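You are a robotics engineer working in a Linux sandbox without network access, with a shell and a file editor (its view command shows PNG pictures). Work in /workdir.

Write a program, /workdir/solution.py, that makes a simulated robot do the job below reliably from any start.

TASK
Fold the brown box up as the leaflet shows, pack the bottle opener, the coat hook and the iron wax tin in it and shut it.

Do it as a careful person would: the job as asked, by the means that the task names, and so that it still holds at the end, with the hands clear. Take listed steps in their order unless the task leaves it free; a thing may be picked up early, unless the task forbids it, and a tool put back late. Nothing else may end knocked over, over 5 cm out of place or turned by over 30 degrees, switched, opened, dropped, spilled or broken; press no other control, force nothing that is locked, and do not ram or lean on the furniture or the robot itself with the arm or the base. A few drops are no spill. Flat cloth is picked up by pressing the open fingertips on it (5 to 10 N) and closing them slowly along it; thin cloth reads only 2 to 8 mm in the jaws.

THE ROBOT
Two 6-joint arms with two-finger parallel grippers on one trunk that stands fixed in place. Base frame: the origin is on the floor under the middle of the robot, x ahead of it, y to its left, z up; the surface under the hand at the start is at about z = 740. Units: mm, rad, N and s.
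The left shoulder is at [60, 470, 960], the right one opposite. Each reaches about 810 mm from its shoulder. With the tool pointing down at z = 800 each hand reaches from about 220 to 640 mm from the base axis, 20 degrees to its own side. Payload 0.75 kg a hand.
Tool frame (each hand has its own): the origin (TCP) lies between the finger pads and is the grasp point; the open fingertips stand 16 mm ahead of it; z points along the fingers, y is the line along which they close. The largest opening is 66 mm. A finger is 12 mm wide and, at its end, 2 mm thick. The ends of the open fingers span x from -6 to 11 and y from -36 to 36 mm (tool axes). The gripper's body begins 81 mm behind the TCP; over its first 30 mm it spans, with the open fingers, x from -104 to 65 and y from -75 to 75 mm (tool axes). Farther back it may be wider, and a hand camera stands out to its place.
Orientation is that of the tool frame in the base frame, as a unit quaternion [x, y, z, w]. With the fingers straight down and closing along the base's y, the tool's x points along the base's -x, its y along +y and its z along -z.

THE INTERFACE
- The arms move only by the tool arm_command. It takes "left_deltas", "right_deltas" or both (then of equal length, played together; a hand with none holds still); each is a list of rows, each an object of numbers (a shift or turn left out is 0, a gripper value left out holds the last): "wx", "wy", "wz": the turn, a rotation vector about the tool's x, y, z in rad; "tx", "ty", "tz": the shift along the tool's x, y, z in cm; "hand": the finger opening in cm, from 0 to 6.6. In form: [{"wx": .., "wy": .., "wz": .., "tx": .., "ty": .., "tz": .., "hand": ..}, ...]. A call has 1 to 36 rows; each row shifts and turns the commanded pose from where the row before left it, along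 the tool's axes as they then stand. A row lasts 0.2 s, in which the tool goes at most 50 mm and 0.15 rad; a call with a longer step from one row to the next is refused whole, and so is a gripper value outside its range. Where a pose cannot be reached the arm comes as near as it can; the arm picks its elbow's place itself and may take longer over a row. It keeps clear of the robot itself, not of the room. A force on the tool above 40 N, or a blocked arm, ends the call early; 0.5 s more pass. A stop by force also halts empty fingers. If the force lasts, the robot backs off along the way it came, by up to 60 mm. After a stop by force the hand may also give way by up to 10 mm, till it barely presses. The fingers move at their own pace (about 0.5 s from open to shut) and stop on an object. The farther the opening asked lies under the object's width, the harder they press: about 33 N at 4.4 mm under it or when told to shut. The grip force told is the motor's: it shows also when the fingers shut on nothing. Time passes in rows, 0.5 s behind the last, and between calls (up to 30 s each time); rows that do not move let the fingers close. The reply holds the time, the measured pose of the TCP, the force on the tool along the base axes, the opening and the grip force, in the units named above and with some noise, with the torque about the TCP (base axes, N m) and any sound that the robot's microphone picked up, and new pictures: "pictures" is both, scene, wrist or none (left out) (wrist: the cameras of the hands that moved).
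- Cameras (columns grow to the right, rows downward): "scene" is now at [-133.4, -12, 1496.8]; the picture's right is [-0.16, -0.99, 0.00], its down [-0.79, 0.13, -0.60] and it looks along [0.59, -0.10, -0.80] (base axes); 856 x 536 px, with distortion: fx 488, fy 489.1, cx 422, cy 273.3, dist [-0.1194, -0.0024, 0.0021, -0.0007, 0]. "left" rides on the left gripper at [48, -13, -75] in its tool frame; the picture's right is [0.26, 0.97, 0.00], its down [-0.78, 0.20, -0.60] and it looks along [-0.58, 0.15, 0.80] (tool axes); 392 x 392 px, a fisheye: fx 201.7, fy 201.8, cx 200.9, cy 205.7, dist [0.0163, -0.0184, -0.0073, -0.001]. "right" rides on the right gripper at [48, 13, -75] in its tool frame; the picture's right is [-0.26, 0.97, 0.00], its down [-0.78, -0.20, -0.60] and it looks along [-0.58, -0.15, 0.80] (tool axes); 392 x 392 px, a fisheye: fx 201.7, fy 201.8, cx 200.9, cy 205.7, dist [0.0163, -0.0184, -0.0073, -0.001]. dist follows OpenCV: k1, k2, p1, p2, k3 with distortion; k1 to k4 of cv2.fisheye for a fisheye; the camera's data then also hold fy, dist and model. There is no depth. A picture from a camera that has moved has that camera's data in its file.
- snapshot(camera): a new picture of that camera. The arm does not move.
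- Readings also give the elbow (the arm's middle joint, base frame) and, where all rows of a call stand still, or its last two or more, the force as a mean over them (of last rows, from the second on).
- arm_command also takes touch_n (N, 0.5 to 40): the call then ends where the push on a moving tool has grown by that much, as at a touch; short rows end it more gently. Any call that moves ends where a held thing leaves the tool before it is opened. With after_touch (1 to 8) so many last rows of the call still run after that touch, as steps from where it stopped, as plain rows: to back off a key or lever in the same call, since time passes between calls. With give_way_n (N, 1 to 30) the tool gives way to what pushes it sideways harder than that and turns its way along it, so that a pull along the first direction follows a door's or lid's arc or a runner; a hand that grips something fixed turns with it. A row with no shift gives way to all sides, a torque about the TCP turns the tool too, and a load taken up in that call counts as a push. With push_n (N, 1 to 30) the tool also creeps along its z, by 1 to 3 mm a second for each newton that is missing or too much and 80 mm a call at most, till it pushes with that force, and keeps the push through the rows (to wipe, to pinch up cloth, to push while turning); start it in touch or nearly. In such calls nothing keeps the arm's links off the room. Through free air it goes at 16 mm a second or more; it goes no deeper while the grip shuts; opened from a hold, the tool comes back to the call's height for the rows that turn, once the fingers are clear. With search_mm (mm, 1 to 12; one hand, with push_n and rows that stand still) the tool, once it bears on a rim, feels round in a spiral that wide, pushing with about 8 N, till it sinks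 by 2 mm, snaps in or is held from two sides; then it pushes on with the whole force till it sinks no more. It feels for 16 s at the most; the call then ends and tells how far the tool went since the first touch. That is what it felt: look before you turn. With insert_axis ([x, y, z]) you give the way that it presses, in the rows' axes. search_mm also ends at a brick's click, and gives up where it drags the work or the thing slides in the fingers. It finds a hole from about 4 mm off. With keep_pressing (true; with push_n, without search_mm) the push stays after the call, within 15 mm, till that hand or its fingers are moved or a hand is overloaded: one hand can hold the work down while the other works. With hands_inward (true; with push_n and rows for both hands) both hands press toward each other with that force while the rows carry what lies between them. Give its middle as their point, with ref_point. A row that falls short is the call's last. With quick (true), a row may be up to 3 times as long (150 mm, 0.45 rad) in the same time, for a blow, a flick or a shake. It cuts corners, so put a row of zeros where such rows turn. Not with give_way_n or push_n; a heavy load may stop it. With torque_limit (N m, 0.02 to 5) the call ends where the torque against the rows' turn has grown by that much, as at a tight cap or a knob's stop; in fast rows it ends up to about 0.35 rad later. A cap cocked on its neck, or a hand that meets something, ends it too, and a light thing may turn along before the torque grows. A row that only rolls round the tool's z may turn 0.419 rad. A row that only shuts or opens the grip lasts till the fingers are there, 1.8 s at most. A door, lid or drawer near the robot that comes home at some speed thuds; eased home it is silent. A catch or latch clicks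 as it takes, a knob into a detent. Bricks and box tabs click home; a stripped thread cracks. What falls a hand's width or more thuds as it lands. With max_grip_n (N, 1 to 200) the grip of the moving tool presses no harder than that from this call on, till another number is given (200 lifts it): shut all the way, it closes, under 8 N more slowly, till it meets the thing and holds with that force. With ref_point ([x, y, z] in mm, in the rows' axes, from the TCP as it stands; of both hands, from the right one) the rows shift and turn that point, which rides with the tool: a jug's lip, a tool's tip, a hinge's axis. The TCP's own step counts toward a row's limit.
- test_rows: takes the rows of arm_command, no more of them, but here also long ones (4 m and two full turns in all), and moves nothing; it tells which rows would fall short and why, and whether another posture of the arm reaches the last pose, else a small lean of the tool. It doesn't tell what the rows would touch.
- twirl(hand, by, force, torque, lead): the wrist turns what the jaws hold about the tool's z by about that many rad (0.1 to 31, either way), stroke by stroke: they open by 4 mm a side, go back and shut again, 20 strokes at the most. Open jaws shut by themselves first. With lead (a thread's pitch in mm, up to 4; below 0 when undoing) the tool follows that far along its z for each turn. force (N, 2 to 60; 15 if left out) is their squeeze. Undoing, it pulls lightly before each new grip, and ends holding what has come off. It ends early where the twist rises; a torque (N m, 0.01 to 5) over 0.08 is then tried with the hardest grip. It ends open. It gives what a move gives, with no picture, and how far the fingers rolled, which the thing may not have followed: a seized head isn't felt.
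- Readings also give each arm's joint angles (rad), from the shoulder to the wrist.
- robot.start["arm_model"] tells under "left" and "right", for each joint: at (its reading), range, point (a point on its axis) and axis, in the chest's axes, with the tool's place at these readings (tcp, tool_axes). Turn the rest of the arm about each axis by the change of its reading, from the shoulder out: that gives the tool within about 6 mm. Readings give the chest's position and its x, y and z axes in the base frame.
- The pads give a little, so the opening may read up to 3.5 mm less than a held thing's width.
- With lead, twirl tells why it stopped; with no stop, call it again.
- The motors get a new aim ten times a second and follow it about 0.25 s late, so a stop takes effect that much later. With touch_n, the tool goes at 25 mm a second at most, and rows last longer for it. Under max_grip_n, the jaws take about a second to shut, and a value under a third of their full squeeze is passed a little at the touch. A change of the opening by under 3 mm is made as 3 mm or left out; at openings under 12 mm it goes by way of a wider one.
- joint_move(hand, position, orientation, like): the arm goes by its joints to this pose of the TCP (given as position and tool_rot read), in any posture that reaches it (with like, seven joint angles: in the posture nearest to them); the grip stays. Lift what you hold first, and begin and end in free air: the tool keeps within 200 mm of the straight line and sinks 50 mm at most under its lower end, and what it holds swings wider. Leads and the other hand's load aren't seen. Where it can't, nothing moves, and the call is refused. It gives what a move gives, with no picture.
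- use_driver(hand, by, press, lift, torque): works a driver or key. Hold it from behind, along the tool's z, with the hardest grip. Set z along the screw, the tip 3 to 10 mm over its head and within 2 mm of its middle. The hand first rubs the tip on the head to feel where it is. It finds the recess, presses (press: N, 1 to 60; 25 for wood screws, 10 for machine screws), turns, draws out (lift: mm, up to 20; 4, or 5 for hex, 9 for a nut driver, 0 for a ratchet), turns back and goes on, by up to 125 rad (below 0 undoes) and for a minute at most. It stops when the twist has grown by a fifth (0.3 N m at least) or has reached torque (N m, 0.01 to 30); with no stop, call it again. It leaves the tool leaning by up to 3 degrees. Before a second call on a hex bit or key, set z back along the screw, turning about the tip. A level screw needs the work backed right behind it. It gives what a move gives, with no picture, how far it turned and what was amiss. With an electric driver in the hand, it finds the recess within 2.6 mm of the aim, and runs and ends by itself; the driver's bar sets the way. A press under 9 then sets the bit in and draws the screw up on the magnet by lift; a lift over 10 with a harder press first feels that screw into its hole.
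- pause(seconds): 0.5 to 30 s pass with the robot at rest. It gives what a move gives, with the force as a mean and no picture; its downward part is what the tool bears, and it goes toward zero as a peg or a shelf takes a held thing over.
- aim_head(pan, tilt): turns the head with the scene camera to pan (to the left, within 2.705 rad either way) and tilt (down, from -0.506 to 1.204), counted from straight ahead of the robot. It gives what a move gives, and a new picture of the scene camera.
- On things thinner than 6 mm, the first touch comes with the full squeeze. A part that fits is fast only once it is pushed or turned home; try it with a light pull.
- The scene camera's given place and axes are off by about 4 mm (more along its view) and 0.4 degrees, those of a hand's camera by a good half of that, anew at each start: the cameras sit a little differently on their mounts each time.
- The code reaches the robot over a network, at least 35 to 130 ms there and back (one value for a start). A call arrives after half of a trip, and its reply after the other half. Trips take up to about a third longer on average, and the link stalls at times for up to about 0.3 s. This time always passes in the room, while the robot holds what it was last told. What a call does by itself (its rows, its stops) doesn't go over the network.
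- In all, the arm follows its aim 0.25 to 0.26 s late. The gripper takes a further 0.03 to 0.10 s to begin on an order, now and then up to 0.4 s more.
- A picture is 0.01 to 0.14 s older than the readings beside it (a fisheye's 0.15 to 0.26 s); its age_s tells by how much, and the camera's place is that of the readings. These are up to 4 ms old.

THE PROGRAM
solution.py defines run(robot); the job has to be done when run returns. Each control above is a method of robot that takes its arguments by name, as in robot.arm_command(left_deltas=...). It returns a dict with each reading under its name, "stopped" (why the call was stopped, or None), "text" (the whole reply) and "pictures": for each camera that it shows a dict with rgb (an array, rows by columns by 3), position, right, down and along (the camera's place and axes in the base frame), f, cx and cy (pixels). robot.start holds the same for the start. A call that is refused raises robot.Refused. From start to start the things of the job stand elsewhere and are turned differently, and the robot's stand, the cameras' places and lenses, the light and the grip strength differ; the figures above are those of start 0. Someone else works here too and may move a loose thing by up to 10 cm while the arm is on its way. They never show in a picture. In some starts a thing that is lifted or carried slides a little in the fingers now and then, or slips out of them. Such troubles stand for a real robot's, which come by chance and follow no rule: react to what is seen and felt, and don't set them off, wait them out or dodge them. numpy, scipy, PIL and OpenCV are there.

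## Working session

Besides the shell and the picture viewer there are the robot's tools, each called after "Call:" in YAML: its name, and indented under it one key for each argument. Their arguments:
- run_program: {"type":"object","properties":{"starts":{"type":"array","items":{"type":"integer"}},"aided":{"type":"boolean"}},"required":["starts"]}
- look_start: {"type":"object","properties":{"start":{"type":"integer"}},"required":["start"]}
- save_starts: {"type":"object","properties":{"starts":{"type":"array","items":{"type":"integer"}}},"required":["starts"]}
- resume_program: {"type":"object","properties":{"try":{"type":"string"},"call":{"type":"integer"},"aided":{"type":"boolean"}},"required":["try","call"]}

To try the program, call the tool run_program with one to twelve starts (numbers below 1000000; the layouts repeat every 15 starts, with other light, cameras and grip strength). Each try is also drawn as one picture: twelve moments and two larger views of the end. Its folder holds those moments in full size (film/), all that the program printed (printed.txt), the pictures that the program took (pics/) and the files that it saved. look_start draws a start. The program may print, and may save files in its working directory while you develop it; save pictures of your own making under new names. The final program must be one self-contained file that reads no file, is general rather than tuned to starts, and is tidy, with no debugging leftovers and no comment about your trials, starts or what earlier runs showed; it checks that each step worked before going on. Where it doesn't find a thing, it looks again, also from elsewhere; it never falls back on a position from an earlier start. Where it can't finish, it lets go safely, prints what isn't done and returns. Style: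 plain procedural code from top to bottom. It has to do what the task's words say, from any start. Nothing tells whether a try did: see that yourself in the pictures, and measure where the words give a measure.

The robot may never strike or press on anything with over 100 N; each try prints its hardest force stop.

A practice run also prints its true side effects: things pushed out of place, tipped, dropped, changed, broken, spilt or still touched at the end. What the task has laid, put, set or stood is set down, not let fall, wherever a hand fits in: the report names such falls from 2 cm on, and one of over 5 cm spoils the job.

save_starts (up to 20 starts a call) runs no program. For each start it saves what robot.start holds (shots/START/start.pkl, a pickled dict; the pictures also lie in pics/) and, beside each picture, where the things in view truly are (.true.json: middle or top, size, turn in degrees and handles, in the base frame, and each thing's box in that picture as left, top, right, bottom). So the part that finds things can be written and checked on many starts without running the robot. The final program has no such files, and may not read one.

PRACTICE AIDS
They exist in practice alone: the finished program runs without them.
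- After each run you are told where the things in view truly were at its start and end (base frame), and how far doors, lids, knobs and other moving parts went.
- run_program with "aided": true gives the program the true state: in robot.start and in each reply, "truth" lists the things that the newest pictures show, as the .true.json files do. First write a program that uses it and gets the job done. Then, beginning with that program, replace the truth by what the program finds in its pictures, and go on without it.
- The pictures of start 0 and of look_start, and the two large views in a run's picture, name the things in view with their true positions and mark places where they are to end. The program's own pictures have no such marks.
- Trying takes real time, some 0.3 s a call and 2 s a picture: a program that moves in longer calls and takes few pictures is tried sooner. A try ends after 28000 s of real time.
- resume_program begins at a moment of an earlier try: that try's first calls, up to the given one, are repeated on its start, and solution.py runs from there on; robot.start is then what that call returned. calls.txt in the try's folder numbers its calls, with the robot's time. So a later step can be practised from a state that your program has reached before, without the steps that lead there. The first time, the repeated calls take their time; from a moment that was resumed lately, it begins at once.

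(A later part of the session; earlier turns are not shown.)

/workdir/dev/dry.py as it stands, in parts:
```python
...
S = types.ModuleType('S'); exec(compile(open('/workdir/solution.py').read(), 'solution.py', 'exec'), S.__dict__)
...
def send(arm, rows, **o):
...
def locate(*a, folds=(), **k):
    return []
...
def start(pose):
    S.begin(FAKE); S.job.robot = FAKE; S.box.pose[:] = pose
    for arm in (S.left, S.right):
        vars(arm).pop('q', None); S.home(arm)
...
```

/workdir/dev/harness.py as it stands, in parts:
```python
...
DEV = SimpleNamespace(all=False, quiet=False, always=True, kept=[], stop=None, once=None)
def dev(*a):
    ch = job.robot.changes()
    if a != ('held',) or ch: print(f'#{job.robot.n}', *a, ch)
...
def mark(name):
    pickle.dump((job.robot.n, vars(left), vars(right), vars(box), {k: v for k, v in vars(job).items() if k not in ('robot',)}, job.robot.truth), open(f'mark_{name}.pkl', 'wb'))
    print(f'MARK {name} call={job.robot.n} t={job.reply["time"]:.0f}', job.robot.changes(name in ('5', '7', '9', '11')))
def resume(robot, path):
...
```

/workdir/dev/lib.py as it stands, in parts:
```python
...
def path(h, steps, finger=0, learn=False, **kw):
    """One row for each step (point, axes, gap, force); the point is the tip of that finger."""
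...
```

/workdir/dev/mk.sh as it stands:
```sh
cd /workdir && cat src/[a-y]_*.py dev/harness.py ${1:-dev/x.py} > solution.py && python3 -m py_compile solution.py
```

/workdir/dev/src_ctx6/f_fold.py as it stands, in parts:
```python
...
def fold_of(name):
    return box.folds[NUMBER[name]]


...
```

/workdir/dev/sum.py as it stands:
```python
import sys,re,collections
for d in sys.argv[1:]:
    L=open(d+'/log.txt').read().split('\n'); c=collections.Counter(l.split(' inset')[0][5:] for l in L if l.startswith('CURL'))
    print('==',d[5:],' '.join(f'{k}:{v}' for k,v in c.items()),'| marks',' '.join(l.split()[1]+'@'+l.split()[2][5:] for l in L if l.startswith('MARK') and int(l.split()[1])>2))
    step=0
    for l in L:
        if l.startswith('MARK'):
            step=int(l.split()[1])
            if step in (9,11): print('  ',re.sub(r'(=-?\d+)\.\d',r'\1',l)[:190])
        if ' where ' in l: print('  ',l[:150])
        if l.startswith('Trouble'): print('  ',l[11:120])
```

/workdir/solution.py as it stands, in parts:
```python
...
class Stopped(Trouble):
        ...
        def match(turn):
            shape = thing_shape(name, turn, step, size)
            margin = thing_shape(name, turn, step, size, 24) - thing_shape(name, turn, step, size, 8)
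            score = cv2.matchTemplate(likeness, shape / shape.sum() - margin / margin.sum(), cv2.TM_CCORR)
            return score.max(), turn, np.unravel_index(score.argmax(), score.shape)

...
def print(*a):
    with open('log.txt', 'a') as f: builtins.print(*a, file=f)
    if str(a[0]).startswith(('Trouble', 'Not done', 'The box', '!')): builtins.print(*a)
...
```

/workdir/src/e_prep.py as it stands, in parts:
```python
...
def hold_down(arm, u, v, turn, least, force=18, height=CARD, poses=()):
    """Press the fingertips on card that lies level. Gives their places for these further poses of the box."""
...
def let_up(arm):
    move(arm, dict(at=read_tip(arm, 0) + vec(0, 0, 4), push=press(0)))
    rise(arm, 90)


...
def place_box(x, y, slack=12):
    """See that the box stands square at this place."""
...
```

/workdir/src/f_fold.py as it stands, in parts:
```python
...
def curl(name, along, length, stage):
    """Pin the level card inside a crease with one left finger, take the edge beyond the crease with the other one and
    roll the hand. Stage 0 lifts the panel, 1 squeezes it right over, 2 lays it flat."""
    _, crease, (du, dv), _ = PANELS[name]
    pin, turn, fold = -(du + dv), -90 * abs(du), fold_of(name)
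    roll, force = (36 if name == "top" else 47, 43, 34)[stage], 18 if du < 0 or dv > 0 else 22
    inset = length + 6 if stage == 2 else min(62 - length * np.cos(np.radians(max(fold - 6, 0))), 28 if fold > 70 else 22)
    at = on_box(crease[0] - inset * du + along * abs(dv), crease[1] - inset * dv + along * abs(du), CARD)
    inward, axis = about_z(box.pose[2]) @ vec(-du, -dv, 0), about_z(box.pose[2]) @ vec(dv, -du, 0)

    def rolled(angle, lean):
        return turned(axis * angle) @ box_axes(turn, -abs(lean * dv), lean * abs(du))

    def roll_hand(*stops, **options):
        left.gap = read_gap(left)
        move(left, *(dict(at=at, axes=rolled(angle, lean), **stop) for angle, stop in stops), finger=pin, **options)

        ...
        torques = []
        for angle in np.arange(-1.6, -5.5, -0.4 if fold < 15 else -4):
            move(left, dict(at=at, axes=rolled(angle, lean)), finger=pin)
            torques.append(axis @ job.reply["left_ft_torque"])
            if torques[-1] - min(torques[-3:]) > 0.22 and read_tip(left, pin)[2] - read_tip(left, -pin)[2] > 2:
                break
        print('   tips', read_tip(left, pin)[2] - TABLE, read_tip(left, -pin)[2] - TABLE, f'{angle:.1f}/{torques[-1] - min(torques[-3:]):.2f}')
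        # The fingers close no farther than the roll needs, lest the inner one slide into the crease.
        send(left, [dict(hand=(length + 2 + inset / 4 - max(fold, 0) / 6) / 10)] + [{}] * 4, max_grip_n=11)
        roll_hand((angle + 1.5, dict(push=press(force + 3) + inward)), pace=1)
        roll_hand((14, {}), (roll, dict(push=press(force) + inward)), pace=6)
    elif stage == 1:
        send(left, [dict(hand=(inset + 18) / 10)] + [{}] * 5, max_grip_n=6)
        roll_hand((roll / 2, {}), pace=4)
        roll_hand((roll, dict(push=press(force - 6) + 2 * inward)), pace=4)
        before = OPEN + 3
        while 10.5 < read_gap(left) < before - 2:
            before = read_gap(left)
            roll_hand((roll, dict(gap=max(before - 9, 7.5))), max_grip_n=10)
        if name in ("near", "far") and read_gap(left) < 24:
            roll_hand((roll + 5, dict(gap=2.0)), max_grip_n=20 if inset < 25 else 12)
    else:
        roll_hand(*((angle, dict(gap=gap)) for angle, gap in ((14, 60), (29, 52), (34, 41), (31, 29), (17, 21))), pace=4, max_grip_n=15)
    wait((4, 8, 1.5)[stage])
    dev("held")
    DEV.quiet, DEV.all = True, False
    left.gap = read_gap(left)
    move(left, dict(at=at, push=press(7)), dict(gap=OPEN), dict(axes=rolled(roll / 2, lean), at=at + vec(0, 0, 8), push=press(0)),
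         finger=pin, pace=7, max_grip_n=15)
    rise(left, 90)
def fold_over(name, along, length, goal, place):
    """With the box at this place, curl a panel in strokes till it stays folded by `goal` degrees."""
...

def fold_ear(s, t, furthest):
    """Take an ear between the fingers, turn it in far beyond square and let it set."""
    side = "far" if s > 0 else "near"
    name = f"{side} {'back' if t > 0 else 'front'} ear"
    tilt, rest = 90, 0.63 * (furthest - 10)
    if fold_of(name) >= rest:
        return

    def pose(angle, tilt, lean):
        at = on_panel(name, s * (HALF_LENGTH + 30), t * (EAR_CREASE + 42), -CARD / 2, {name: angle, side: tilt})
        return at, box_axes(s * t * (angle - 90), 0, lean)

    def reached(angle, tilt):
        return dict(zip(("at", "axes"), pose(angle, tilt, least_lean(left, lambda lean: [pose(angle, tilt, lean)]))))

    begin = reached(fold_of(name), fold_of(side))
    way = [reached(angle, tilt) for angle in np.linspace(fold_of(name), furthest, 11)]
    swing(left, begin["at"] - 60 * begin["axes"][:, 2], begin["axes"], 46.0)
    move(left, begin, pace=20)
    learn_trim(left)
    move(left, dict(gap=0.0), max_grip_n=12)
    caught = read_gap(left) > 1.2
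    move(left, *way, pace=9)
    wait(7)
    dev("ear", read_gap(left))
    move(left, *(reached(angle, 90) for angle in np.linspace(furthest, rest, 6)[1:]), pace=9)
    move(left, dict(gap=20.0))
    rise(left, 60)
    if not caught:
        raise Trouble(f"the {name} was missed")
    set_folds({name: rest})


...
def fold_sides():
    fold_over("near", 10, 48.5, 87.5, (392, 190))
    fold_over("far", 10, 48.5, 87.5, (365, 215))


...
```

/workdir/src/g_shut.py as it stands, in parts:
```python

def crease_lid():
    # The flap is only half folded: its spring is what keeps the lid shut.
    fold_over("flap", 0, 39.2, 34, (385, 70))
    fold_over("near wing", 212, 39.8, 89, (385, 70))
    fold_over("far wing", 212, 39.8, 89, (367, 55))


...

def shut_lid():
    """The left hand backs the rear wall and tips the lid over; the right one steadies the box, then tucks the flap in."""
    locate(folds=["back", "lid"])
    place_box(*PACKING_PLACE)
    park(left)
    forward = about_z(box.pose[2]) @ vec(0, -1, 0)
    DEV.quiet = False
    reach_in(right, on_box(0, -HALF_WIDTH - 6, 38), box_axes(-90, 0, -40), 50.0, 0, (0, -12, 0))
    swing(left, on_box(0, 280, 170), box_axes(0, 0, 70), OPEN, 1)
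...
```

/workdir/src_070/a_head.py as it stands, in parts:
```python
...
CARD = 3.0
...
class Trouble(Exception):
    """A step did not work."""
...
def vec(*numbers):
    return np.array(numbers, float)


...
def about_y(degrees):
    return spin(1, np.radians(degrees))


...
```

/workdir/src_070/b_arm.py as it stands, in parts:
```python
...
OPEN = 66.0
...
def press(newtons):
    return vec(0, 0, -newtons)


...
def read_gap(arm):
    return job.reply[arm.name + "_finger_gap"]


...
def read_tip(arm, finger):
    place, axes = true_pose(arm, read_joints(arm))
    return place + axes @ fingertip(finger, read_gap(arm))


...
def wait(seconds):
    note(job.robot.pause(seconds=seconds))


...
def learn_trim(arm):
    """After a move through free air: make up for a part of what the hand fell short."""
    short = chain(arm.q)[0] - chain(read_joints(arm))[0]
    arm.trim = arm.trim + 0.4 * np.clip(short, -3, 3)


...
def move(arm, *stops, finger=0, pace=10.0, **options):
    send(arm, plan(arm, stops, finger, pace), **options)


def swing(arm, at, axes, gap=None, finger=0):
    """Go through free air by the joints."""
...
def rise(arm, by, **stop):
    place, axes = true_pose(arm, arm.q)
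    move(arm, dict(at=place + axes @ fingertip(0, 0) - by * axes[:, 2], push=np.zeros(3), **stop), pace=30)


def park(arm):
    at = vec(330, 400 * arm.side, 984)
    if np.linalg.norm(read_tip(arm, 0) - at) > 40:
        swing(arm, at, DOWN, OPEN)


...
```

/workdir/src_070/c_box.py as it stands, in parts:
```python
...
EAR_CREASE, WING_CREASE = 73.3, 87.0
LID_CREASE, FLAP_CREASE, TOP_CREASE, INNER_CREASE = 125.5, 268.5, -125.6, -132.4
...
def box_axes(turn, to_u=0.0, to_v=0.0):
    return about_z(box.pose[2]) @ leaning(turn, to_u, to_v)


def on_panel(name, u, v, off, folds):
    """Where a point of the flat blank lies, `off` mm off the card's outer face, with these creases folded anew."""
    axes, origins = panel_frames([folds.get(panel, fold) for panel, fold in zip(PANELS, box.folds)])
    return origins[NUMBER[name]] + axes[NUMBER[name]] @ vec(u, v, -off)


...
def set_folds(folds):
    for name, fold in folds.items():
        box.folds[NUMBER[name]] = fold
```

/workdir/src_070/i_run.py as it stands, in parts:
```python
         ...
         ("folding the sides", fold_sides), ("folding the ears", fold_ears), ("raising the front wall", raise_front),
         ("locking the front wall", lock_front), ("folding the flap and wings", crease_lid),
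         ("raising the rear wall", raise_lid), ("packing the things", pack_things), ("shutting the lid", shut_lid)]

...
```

```bash
cd /workdir; awk '/Trouble in shutting/{n++} n==1||n==2' runs/076_start16/log.txt | sed -E 's/(=-?[0-9]+)\.[0-9]/\1/g; s/ F-?[0-9]+ g[0-9.]+\/[0-9]+//' | cut -c1-120 | head -48; sed -n 60,200p dev/dry.py
```

```text
Trouble in shutting the lid: the lid does not stay shut
#855 where ['shut_lid:1028'] 
#861 seen 299 0.015 0.84 [340.3  40.1   1. ] back:47.4 lid:53.8 
 868l [-0 109 66] e[-0 0 0] back=50
 869l [-0 89 66] e[1 1 -0] back=59 lid=54
 870l [0 67 66] e[-1 -0 0] box=341,33,0/1/0 back=84 lid=53
 871l [0 63 64] e[-2 1 -2] back=81
 872l [0 59 62] e[-1 -0 -3] back=84 lid=54
 873l [0 56 59] e[-1 -1 -2] back=85 lid=61
 874l [-0 53 55] e[-2 -1 -1] back=86 lid=69
 876r [-0 -85 128] e[-1 -1 -1] box=342,32,0/1/0
 877l [-0 53 55] e[-1 -2 0] lid=70 flap=29
 878l [0 53 55] e[-2 -2 1] box=341,32,0/1/0 lid=72 flap=30
 879l [-0 53 55] e[-2 -2 1] box=341,31,0/1/0 lid=73 flap=30
 880l [-0 52 55] e[-2 -4 2] back=88 lid=74
 881l [0 51 54] e[-3 -5 2] box=341,30,0/1/0 lid=76
 882l [-0 51 52] e[-3 -4 1] back=87 lid=81
 883l [-0 50 51] e[-3 -4 0] lid=84
 884l [-0 49 50] e[-3 -4 0] lid=88
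 885l [0 48 48] e[-3 -5 0] back=88
 886l [0 48 47] e[-3 -5 1] back=88 lid=86
 888r [-0 -52 95] e[1 0 1] lid=85
 889r [0 -52 56] e[1 0 -2] back=89 lid=88 flap=11
 892l [-4 360 244] e[1 0 -1] nbe=89
 894r [1 -52 58] e[1 2 2] lid=86 flap=22
 895r [1 -110 127] e[2 0 4] nbe=89 lid=51 flap=24
 896r [-18 -440 244] e[2 -1 1] back=49
#899 seen 188 0.044 0.81 [339.7  34.7   1.4] lid:1.7 
#899 seen 188 0.044 0.81 [339.7  34.7   1.5] lid:1.7 
Trouble in shutting the lid: the lid does not stay shut
#899 where ['shut_lid:1028'] 
#905 seen 283 0.017 0.84 [339.6  34.7   1.3] back:51.4 lid:49.0 
 912l [-0 109 66] e[0 -1 2] back=50
 913l [-0 89 66] e[2 -0 -1] back=59 lid=56
 914l [0 67 66] e[0 -1 -1] box=341,28,0/1/0 back=87 lid=53
 915l [0 63 64] e[-0 0 -2] back=84
 917l [0 56 59] e[-1 -0 -1] back=86 lid=60
 918l [-0 53 55] e[-1 -1 -0] back=87 lid=67
 920r [-0 -85 128] e[-1 -1 0] lid=66
 921l [-0 53 55] e[0 -2 2] box=341,26,0/1/0 back=86 lid=70 flap=29
 922l [-0 53 55] e[-0 -2 2] lid=72
 923l [0 53 55] e[-1 -3 2] lid=74 flap=30
 924l [-0 52 55] e[-2 -4 3] box=341,25,0/1/0 back=87 lid=75
 925l [0 51 54] e[-2 -4 3] box=340,25,0/2/0 back=86 lid=80
 926l [-0 51 52] e[-4 -5 1] box=340,24,0/2/0 back=89 lid=79
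 927l [-0 50 51] e[-4 -6 2] back=90 nbe=90 lid=80 fbe=90
 928l [0 49 50] e[-5 -7 2] lid=83
 929l [0 48 48] e[-5 -6 2] lid=84
    def note(k, d):
        worst[k] = min(worst.get(k, 1e9), d)
    for a, q in LOG[::-2]:
        other = S.right if a is S.left else S.left
        W, O = world(a, q, a.gap), world(other, other.q, other.gap)
        tree = cKDTree(np.vstack(list(O.values()))); names = np.concatenate([[k] * len(v) for k, v in O.items()])
        for k, P in W.items():
            d, i = tree.query(P); j = d.argmin()
            if d[j] < 30: note(f'{k}~other.{names[i[j]]}', d[j])
            d = np.linalg.norm(np.maximum(0, P[:, [0, 2]] - [168, 833]), axis=1).min()
            if d < 25 and k != 'forearm': note(f'{k}~stand', d)
            if not k.startswith('finger'):
                if P[:, 2].min() - 740 < 20: note(f'{k}~table', P[:, 2].min() - 740)
                for n, d in panel_clear(P).items():
                    if d < 10: note(f'{k}~{n}', d)
    LOG.clear(); S.job.reply = FAKE.reply(); FAKE.n += 1
    if worst:
        import traceback
        fr = [f for f in traceback.extract_stack() if f.filename == 'solution.py' and f.name not in ('move', 'swing', 'rise')][-1]
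        msg = f'{arm.name} {fr.name}:{fr.lineno} ' + ' '.join(f'{k}={v:.0f}' for k, v in sorted(worst.items(), key=lambda x: x[1])[:4])
        if msg != getattr(send, 'last', ''): print(msg)
        send.last = msg
    return True
S.rows_to, S.send = rows_to, send
def locate(*a, folds=(), **k):
    return []
S.locate = locate
old_curl = S.curl
def curl(name, *a):
    old_curl(name, *a); f = S.fold_of(name); S.set_folds({name: 15 if f < 4 else 36 if f < 20 else 88 if f < 60 else 99}); return True
S.curl = curl
S.Proxy.changes = lambda *a: ''
S.dev = S.keep = S.mark = S.snap = lambda *a, **k: None
S.DEV.dry = True; S.print = lambda *a: None
def start(pose):
    S.begin(FAKE); S.job.robot = FAKE; S.box.pose[:] = pose
    for arm in (S.left, S.right):
        vars(arm).pop('q', None); S.home(arm)
LAYOUTS = [(433,10,-1),(424,103,31),(448,73,-21),(419,82,-3),(441,74,15),(367,11,-18),(399,69,5),(323,109,2),(441,164,0),(410,57,7),(406,96,34),(424,92,-15),(431,54,4),(413,79,10),(431,166,5)]
if __name__ == '__main__':
    import traceback
    def guarded(f, *a):
        try: f(*a)
        except S.Trouble as e: print('TROUBLE', e, [f'{f.name}:{f.lineno}' for f in traceback.extract_tb(e.__traceback__)][1:-1])
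    if 'drag' in sys.argv:
        for pose in LAYOUTS: print(pose); start(pose); guarded(S.place_box, 392, 190)
    start((392, 190, 0))
    for what, step in S.STEPS[3:]:
        if 'packing' not in what: print('--', what); guarded(step)
```

```bash
cd /workdir; sed -n '767p;777p' solution.py; cat > dev/forces.py <<'E'
import sys,re,collections
D=collections.defaultdict(list)
for d in sys.argv[1:]:
    cur=None
    for l in open(d+'/log.txt'):
        if l.startswith('CURL'):
            m=re.match(r'CURL (.*) inset (\d+) stage (\d) fold (\S+)',l); cur=[]; D[m[1],m[3],int(float(m[4]))>=15].append(cur)
        elif l.startswith('#') : cur=None
        elif cur is not None:
            m=re.match(r' \d+l .*F(-?\d+) ',l)
            if m: cur.append(int(m[1]))
for k,v in sorted(D.items()):
    v=[x for x in v if len(x)>1]
    print(k,'first',[x[0] for x in v][:8],'last2',[tuple(x[-2:]) for x in v][:8],'max',max(max(x) for x in v))
E
python3 dev/forces.py runs/076_start*; grep -h ' stop ' runs/07[46]_start*/log.txt
```

```text
        roll_hand((14, {}), (roll, dict(push=press(force) + inward)), pace=6)
            roll_hand((roll + 5, dict(gap=2.0)), max_grip_n=20 if inset < 25 else 12)
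('far', '0', False) first [28, 28, 25, 24, 26, 27, 26, 25] last2 [(14, 28), (13, 24), (15, 29), (15, 26), (15, 29), (15, 24), (15, 29), (14, 24)] max 29
('far', '0', True) first [26, 27, 23, 24] last2 [(15, 27), (17, 28), (16, 27), (21, 31)] max 31
('far', '1', True) first [23, 23, 28, 24, 23, 25, 25] last2 [(20, 26), (26, 30), (21, 22), (22, 27), (21, 25), (22, 25), (24, 25)] max 32
('far wing', '0', False) first [27, 27, 23, 25, 24] last2 [(13, 21), (16, 24), (15, 23), (14, 29), (20, 24)] max 29
('far wing', '0', True) first [24] last2 [(16, 18)] max 25
('far wing', '1', True) first [26, 23, 27] last2 [(21, 19), (25, 22), (26, 24)] max 34
('far wing', '2', True) first [23, 23] last2 [(23, 21), (23, 22)] max 23
('flap', '0', False) first [21, 21, 27, 20, 20, 23, 21, 20] last2 [(26, 24), (21, 21), (24, 22), (28, 28), (21, 25), (25, 26), (25, 25), (20, 22)] max 29
('flap', '0', True) first [20] last2 [(23, 30)] max 30
('near', '0', False) first [21, 20, 1, 24, 21, 23] last2 [(27, 28), (26, 4), (30, 32), (27, 30), (28, 30), (26, 31)] max 32
('near', '0', True) first [23, 20, 22] last2 [(28, 33), (26, 28), (28, 31)] max 33
('near', '1', True) first [23, 20, 26, 2, 20, 21, 21] last2 [(6, 27), (30, 32), (27, 5), (29, 34), (28, 29), (29, 32), (27, 32)] max 34
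('near wing', '0', False) first [22, 20, 23, 22] last2 [(25, 29), (26, 28), (27, 25), (33, 27)] max 33
('near wing', '0', True) first [20] last2 [(34, 7)] max 34
('near wing', '1', True) first [2, 21, 25] last2 [(21, 24), (26, 29), (24, 29)] max 30
('top', '0', False) first [25, 26, 28, 24, 28, 25, 27, 24] last2 [(18, 15), (15, 19), (18, 16), (16, 17), (18, 20), (15, 17), (14, 15), (17, 17)] max 28
 230 stop [1.5, 1.8, 5.2] [418.0, 224.6, 766.4] [321.8, -405.5, 999.6]
 380 stop [-0.1, 1.7, 5.9] [365.5, 147.0, 761.4] [365.5, 37.9, 781.5]
 223 stop [1.1, 0.6, 3.2] [419.6, 229.2, 757.7] [330.6, -413.1, 1001.8]
 245 stop [0.2, 0.9, 2.0] [401.2, 237.9, 759.9] [328.8, -413.7, 997.8]
 414 stop [-0.6, -0.3, 1.9] [375.8, 150.0, 761.2] [371.9, 30.0, 777.3]
 407 stop [1.4, -0.2, 2.1] [366.4, 153.4, 758.1] [370.1, 39.1, 780.9]
 411 stop [0.9, 0.5, 4.0] [366.8, 152.9, 757.9] [370.7, 36.2, 777.3]
 555 stop [-0.5, 0.3, 2.5] [390.8, 328.9, 773.3] [330.1, -402.5, 1002.7]
 368 stop [1.3, 1.0, 2.7] [369.2, 151.9, 757.4] [369.3, 43.7, 778.3]
 372 stop [0.6, -0.3, 1.4] [369.5, 151.2, 757.7] [370.1, 40.5, 773.0]
 359 stop [0.7, 0.5, 3.4] [364.9, 155.3, 757.6] [367.6, 46.3, 785.1]
 144 stop [1.6, -0.8, 6.1] [337.3, 190.7, 763.7] [330.6, -407.6, 1004.3]
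 444 stop [-0.1, 1.8, 3.5] [374.8, 147.1, 761.5] [372.3, 27.1, 780.3]
 592 stop [1.4, -0.3, 7.3] [302.1, 276.7, 765.2] [326.7, -409.4, 1002.8]
 112 stop [3.2, -2.2, 3.7] [305.8, 192.6, 779.0] [326.3, -401.7, 1003.0]
 383 stop [-1.8, 1.3, 4.7] [376.9, 154.8, 763.8] [368.9, 33.7, 779.6]
 165 stop [1.9, -0.4, 5.4] [333.3, 199.3, 764.9] [330.6, -402.3, 1000.2]
 438 stop [0.8, 0.2, 3.5] [370.4, 152.4, 758.6] [368.6, 40.5, 788.3]
 442 stop [-0.3, 0.8, 1.3] [371.1, 151.7, 758.5] [369.7, 38.9, 780.5]
 446 stop [0.5, 0.4, 2.7] [371.5, 151.2, 758.5] [369.4, 36.0, 775.3]
 1115 stop [0.3, -0.2, 2.7] [429.0, 268.5, 759.3] [328.3, -400.6, 995.3]
```

```bash
cd /workdir; grep -B3 -A2 '^ 592 stop' runs/076_start16/log.txt | cut -c1-420; grep -B3 -A2 '^ 112 stop' runs/076_start17/log.txt | cut -c1-420;  grep -B2 -A2 '^ 165 stop' runs/076_start19/log.txt | cut -c1-420; grep -A1 '^ 1115 stop' runs/076_start29/log.txt | cut -c1-420;  grep -A1 '^ 438 stop' runs/076_start29/log.txt | cut -c1-420
```

```text
   tips 2.97215771127037 1.3668341618810018 -1.6/0.00
 590l [-98 216 2] e[-0 1 0] F11 g44.5/5 box=386,66,1/1/0 nw=47.4
 591l [-87 216 3] e[-9 1 -0] F34 g41.6/0 nw=54.4
 592 stop [1.4, -0.3, 7.3] [302.1, 276.7, 765.2] [326.7, -409.4, 1002.8]
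 592l [-79 216 18] e[-15 1 -9] F7 g41.9/4 box=388,65,1/0/0 nw=68.3 stopped in row 5 (left hand): the force on the tool passed its limit at 40 N (the readings are from after the stop); the commanded pose is now the measured one
Trouble in folding the flap and wings: the left arm was stopped on its way
   tips 2.9057201942900974 -0.17503506720947826 -3.2/0.55
 110l [-111 10 1] e[-3 2 0] F11 g56.3/10 box=397,185,0/-5/0
 111l [-106 10 2] e[-7 1 -0] F26 g56.3/10 near=2.2
 112 stop [3.2, -2.2, 3.7] [305.8, 192.6, 779.0] [326.3, -401.7, 1003.0]
 112l [-97 10 24] e[-7 2 -2] F4 g58.8/0 box=401,180,0/-8/0 near=13.9 stopped in row 11 (left hand): the force on the tool passed its limit at 41 N (the readings are from after the stop); the commanded pose is now the measured one
Trouble in folding the sides: the left arm was stopped on its way
 163l [-72 6 6] e[-3 0 3] F29 g13.6/8 nbe=-9.3 nfe=-9.4 near=139.7
 164l [-72 6 6] e[-3 0 3] F27 g12.9/9 nbe=-14.3 nfe=-14.4 near=141.6
 165 stop [1.9, -0.4, 5.4] [333.3, 199.3, 764.9] [330.6, -402.3, 1000.2]
 165l [-70 6 4] e[-6 -1 9] F5 g2.1/30 box=398,199,0/2/0 nbe=-12.7 nfe=-12.6 near=139.2 stopped in row 3 (left hand): the force on the tool passed its limit at 42 N (the readings are from after the stop); the commanded pose is now the measured one
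Trouble in folding the sides: the left arm was stopped on its way
 1115 stop [0.3, -0.2, 2.7] [429.0, 268.5, 759.3] [328.3, -400.6, 995.3]
#1122 seen 477 0.011 0.94 [357.6  72.5  -4.4] far wing:88.0 box=358,72,0/-4/0 fw=86.0
 438 stop [0.8, 0.2, 3.5] [370.4, 152.4, 758.6] [368.6, 40.5, 788.3]
 438r [-0 -60 25] e[1 3 5] F4 g40.0/4 inner=20.8 top=97.8 stopped in row 4 (right hand): the held thing left the tool; the commanded pose is now the measured one
```

```bash
cd /workdir; cp -r src src_076; python3 - <<'E'
import re
p='src/f_fold.py'; s=open(p).read()
def rep(a,b):
    global s
    assert s.count(a)==1,(s.count(a),a); s=s.replace(a,b)
rep('''(36 if name == "top" else 47, 43, 34)[stage], 18 if du < 0 or dv > 0 else 22''','''(36 if name == "top" else 47, 43, 34)[stage], 18 if du < 0 else 22''')
rep('''max_grip_n=11)
        roll_hand((angle + 1.5''','''max_grip_n=11)
        at += inward * min((read_tip(left, pin) - at) @ inward + 4, 0)
        roll_hand((angle + 1.5''')
rep('''        before = OPEN + 3
        while 10.5 < read_gap(left) < before - 2:
            before = read_gap(left)
            roll_hand((roll, dict(gap=max(before - 9, 7.5))), max_grip_n=10)
        if name in ("near", "far") and read_gap(left) < 24:
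            roll_hand((roll + 5, dict(gap=2.0)), max_grip_n=20 if inset < 25 else 12)
''','''        before, least = OPEN + 3, max(inset - 15, 7.5)
        while least + 3 < read_gap(left) < before - 2:
            before = read_gap(left)
            roll_hand((roll, dict(gap=max(before - 9, least))), max_grip_n=10)
        if name in ("near", "far") and inset < 25 and read_gap(left) < 24:
            roll_hand((roll + 5, dict(gap=2.0)), max_grip_n=20)
''')
rep('''    begin = reached(fold_of(name), fold_of(side))
    way = [reached(angle, tilt) for angle in np.linspace(fold_of(name), furthest, 11)]
    swing(left, begin["at"] - 60 * begin["axes"][:, 2], begin["axes"], 46.0)
    move(left, begin, pace=20)
    learn_trim(left)
    move(left, dict(gap=0.0), max_grip_n=12)
    caught = read_gap(left) > 1.2
    move(left, *way, pace=9)
''','''    # Folding a side may have bent its ears back. An ear that is missed is sought at another angle next time.
    guess = fold_of(name) - 10
    set_folds({name: (guess + 10) % 160 - 40})
    begin = reached(guess, fold_of(side))
    way = [reached(angle, tilt) for angle in np.linspace(guess, furthest, 11)]
    swing(left, begin["at"] - 60 * begin["axes"][:, 2], begin["axes"], 62.0)
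    move(left, begin, pace=20)
    learn_trim(left)
    take_card(name, 12)
    move(left, *way, pace=9)
''')
rep('''    if not caught:
        raise Trouble(f"the {name} was missed")
''','')
rep('''def fold_ear(s, t, furthest):''','''def take_card(name, force):
    move(left, dict(gap=0.0), max_grip_n=force)
    if read_gap(left) < 1.2:
        raise Trouble(f"the {name} was missed")


def fold_ear(s, t, furthest):''')
s=s.replace('48.5, 87.5,','48.5, 87,')
open(p,'w').write(s)
E
python3 -c "
g=0
for i in range(6): print(g-10); g=(g)%160-40
"; grep -h ' ear ' runs/07[46]*/log.txt | awk '{print $3}' | sort | uniq -c
```

```text
-10
-50
70
30
-10
-50
     12 0.0
      1 0.4
     10 2.1
      6 2.2
      8 2.3
     12 2.4
     13 folding
```

```bash
cd /workdir; python3 - <<'E'
p='src/g_shut.py'; s=open(p).read()
a=s.index('def crease_lid'); b=s.index('def shut_lid')
s=s[:a]+'''def fold_wings():
    fold_over("near wing", 212, 39.8, 89, (385, 70))
    fold_over("far wing", 212, 39.8, 89, (367, 55))


def bend_lid(name, grip, stops):
    """With the floor held down, take a panel of the lid where grip(folds of rear wall, lid and flap) says, and lead it
    through stops, each these folds and the seconds they are held for. The last one is where the lid should stay."""
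    locate(left)
    place_box(365, 90)
    park(left)
    hold_down(right, 0, 18, -90, 36, 15)
    folds = fold_of("back"), fold_of("lid"), max(fold_of("flap"), 40 - fold_of("back"))
    begin = grip(*folds)
    swing(left, begin["at"] - 70 * begin["axes"][:, 2], begin["axes"], 56.0)
    move(left, begin, pace=20)
    learn_trim(left)
    DEV.quiet, DEV.all = False, True
    take_card(name, 15)
    for *goal, seconds in stops:
        move(left, *(grip(*between) for between in np.linspace(folds, goal, 7)[1:]), pace=12)
        wait(seconds)
        dev("held")
        folds = goal
    held = read_gap(left) > 1.2
    move(left, dict(gap=30.0, push=press(0)))
    rise(left, 70)
    DEV.quiet, DEV.all = True, False
    park(left)
    let_up(right)
    park(right)
    set_folds(dict(back=folds[0], lid=0, flap=folds[2]))
    locate(folds=["back"])
    if not held or fold_of("back") < folds[0] - 12:
        raise Trouble("the rear wall does not stay up")


def tilt_lid():
    """Lift the lid by a wing till the flap stays clear of the table."""
    def grip(back, lid, _):
        return dict(at=on_panel("near wing", -WING_CREASE - 22, 212, -CARD / 2, dict(back=back, lid=lid)),
                    axes=box_axes(-90, 0, 35 - back - lid), push=vec(0, 0, back / 40))

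    bend_lid("near wing", grip, [(48, 4, 0, 3), (24, 0, 0, 0.5)])


def raise_lid():
    """Fold the flap and lift the lid by it till the rear wall stands. The flap's spring is what will keep the lid shut,
    so it is left half folded."""
    def grip(back, lid, flap):
        return dict(at=on_panel("flap", 0, FLAP_CREASE + 18, -CARD / 2, dict(back=back, lid=lid, flap=flap)),
                    axes=box_axes(0, 0, 90 - back - lid - flap) @ about_y(-12), push=vec(0, 0, back / 36))

    bend_lid("flap", grip, [(18, 8, 102, 5), (72, 28, 38, 6), (38, 12, 57, 0.5)])


'''+s[b:]
open(p,'w').write(s)
p='src/i_run.py'; s=open(p).read()
s=s.replace('''("folding the flap and wings", crease_lid),
         ("raising the rear wall", raise_lid), ''','''("folding the wings", fold_wings), ("tilting the lid", tilt_lid),
         ("raising the rear wall and the flap", raise_lid), ''')
open(p,'w').write(s)
p='dev/harness.py'; s=open(p).read()
s=s.replace("name in ('5', '7', '9', '11')","name in ('5', '7', '10', '12')")
open(p,'w').write(s)
p='dev/sum.py'; s=open(p).read()
s=s.replace("step in (9,11)","step in (10,12)")
open(p,'w').write(s)
E
sh dev/mk.sh; python3 dev/dry.py 2>&1 | cut -c1-150 | tail -32
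```

```text
left curl:785 rail~floor=9 rail~table=12
left roll_hand:744 rail~floor=7 rail~table=10
left curl:785 rail~floor=9 rail~table=12
-- folding the ears
left fold_ear:833 eye~other.eye=27
left fold_ear:833 d405~other.eye=11 d405~other.wrist=19 d405~other.rail=24
-- raising the front wall
-- locking the front wall
right roll_front:866 rail~other.eye=23
right roll_front:866 rail~other.eye=18
right roll_front:869 rail~other.eye=18
right roll_front:875 rail~other.eye=25
right roll_front:875 rail~other.eye=24
right roll_front:877 rail~other.eye=29
right roll_front:880 rail~other.eye=29
right roll_front:881 rail~inner=8 rail~other.eye=29
right roll_front:884 rail~inner=8 rail~other.eye=29
-- folding the wings
-- tilting the lid
-- raising the rear wall and the flap
left bend_lid:977 rail~other.forearm=16
-- shutting the lid
left shut_lid:1026 rail~flap=0 rail~lid=0 eye~lid=1 eye~flap=3
left shut_lid:1026 rail~lid=0 rail~flap=0 d405~lid=0 d405~flap=0
left shut_lid:1026 rail~lid=0 d405~lid=0 d405~flap=0 d405~far wing=0
left shut_lid:1027 rail~lid=0 d405~lid=0 d405~far wing=0 wrist~flap=0
left shut_lid:1029 rail~lid=0 d405~lid=0 d405~far wing=0 wrist~lid=0
left shut_lid:1029 rail~lid=0 d405~far wing=0 wrist~flap=0 forearm~flap=1
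left shut_lid:1029 rail~lid=0 wrist~flap=0 d405~far wing=0
left shut_lid:1029 rail~lid=0
left shut_lid:1030 rail~lid=5
left send_both:238 rail~lid=7
```

```bash
cd /workdir; cat > dev/dry_ears.py <<'E'
import sys; sys.path.insert(0,'/workdir/dev')
from dry import *
for g in (0,-40,40,80):
    print('guess',g-10)
    start((372,115,0)); S.set_folds(dict(near=88,far=88))
    S.set_folds({f'{a} {b} ear':g for a in('near','far') for b in ('front','back')})
    for s in (1,-1):
        S.hold_down(S.right,-45*s,-168,-90,30)
        for t,f in ((-1,148),(1,158)):
            print(' ',s,t,end=' '); send.last=''
            try: S.fold_ear(s,t,f)
            except S.Trouble as e: print(e)
        S.let_up(S.right)
    print()
E
python3 dev/dry_ears.py | cut -c1-200; grep -n "def pack_things" -A40 src/h_pack.py | head -5
```

```text
guess -10
  1 -1 left fold_ear:833 eye~other.eye=27
  1 1   -1 -1 left fold_ear:833 d405~other.eye=11 d405~other.wrist=19 d405~other.rail=24
  -1 1 
guess -50
  1 -1 left fold_ear:833 eye~other.eye=26
  1 1   -1 -1 left fold_ear:830 finger-1~stand=17
left fold_ear:833 d405~other.eye=11 d405~other.wrist=18 d405~other.rail=24
  -1 1 left fold_ear:830 finger+1~stand=17
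the left hand cannot reach [252. 219. 772.]

guess 30
  1 -1 left fold_ear:833 eye~other.eye=26
  1 1   -1 -1 left fold_ear:830 d405~other.wrist=19
left take_card:804 d405~other.wrist=19
left fold_ear:833 d405~other.eye=10 d405~other.wrist=18
  -1 1 
guess 70
  1 -1 left fold_ear:830 eye~other.eye=27
left take_card:804 eye~other.eye=27
left fold_ear:833 eye~other.eye=26
  1 1   -1 -1 left fold_ear:830 d405~other.eye=18
left take_card:804 d405~other.eye=18
left fold_ear:833 d405~other.eye=17
  -1 1 
222:def pack_things():
223-    while job.unpacked:
224-        locate()
225-        pack(job.unpacked[0])
226-        job.unpacked.pop(0)
```

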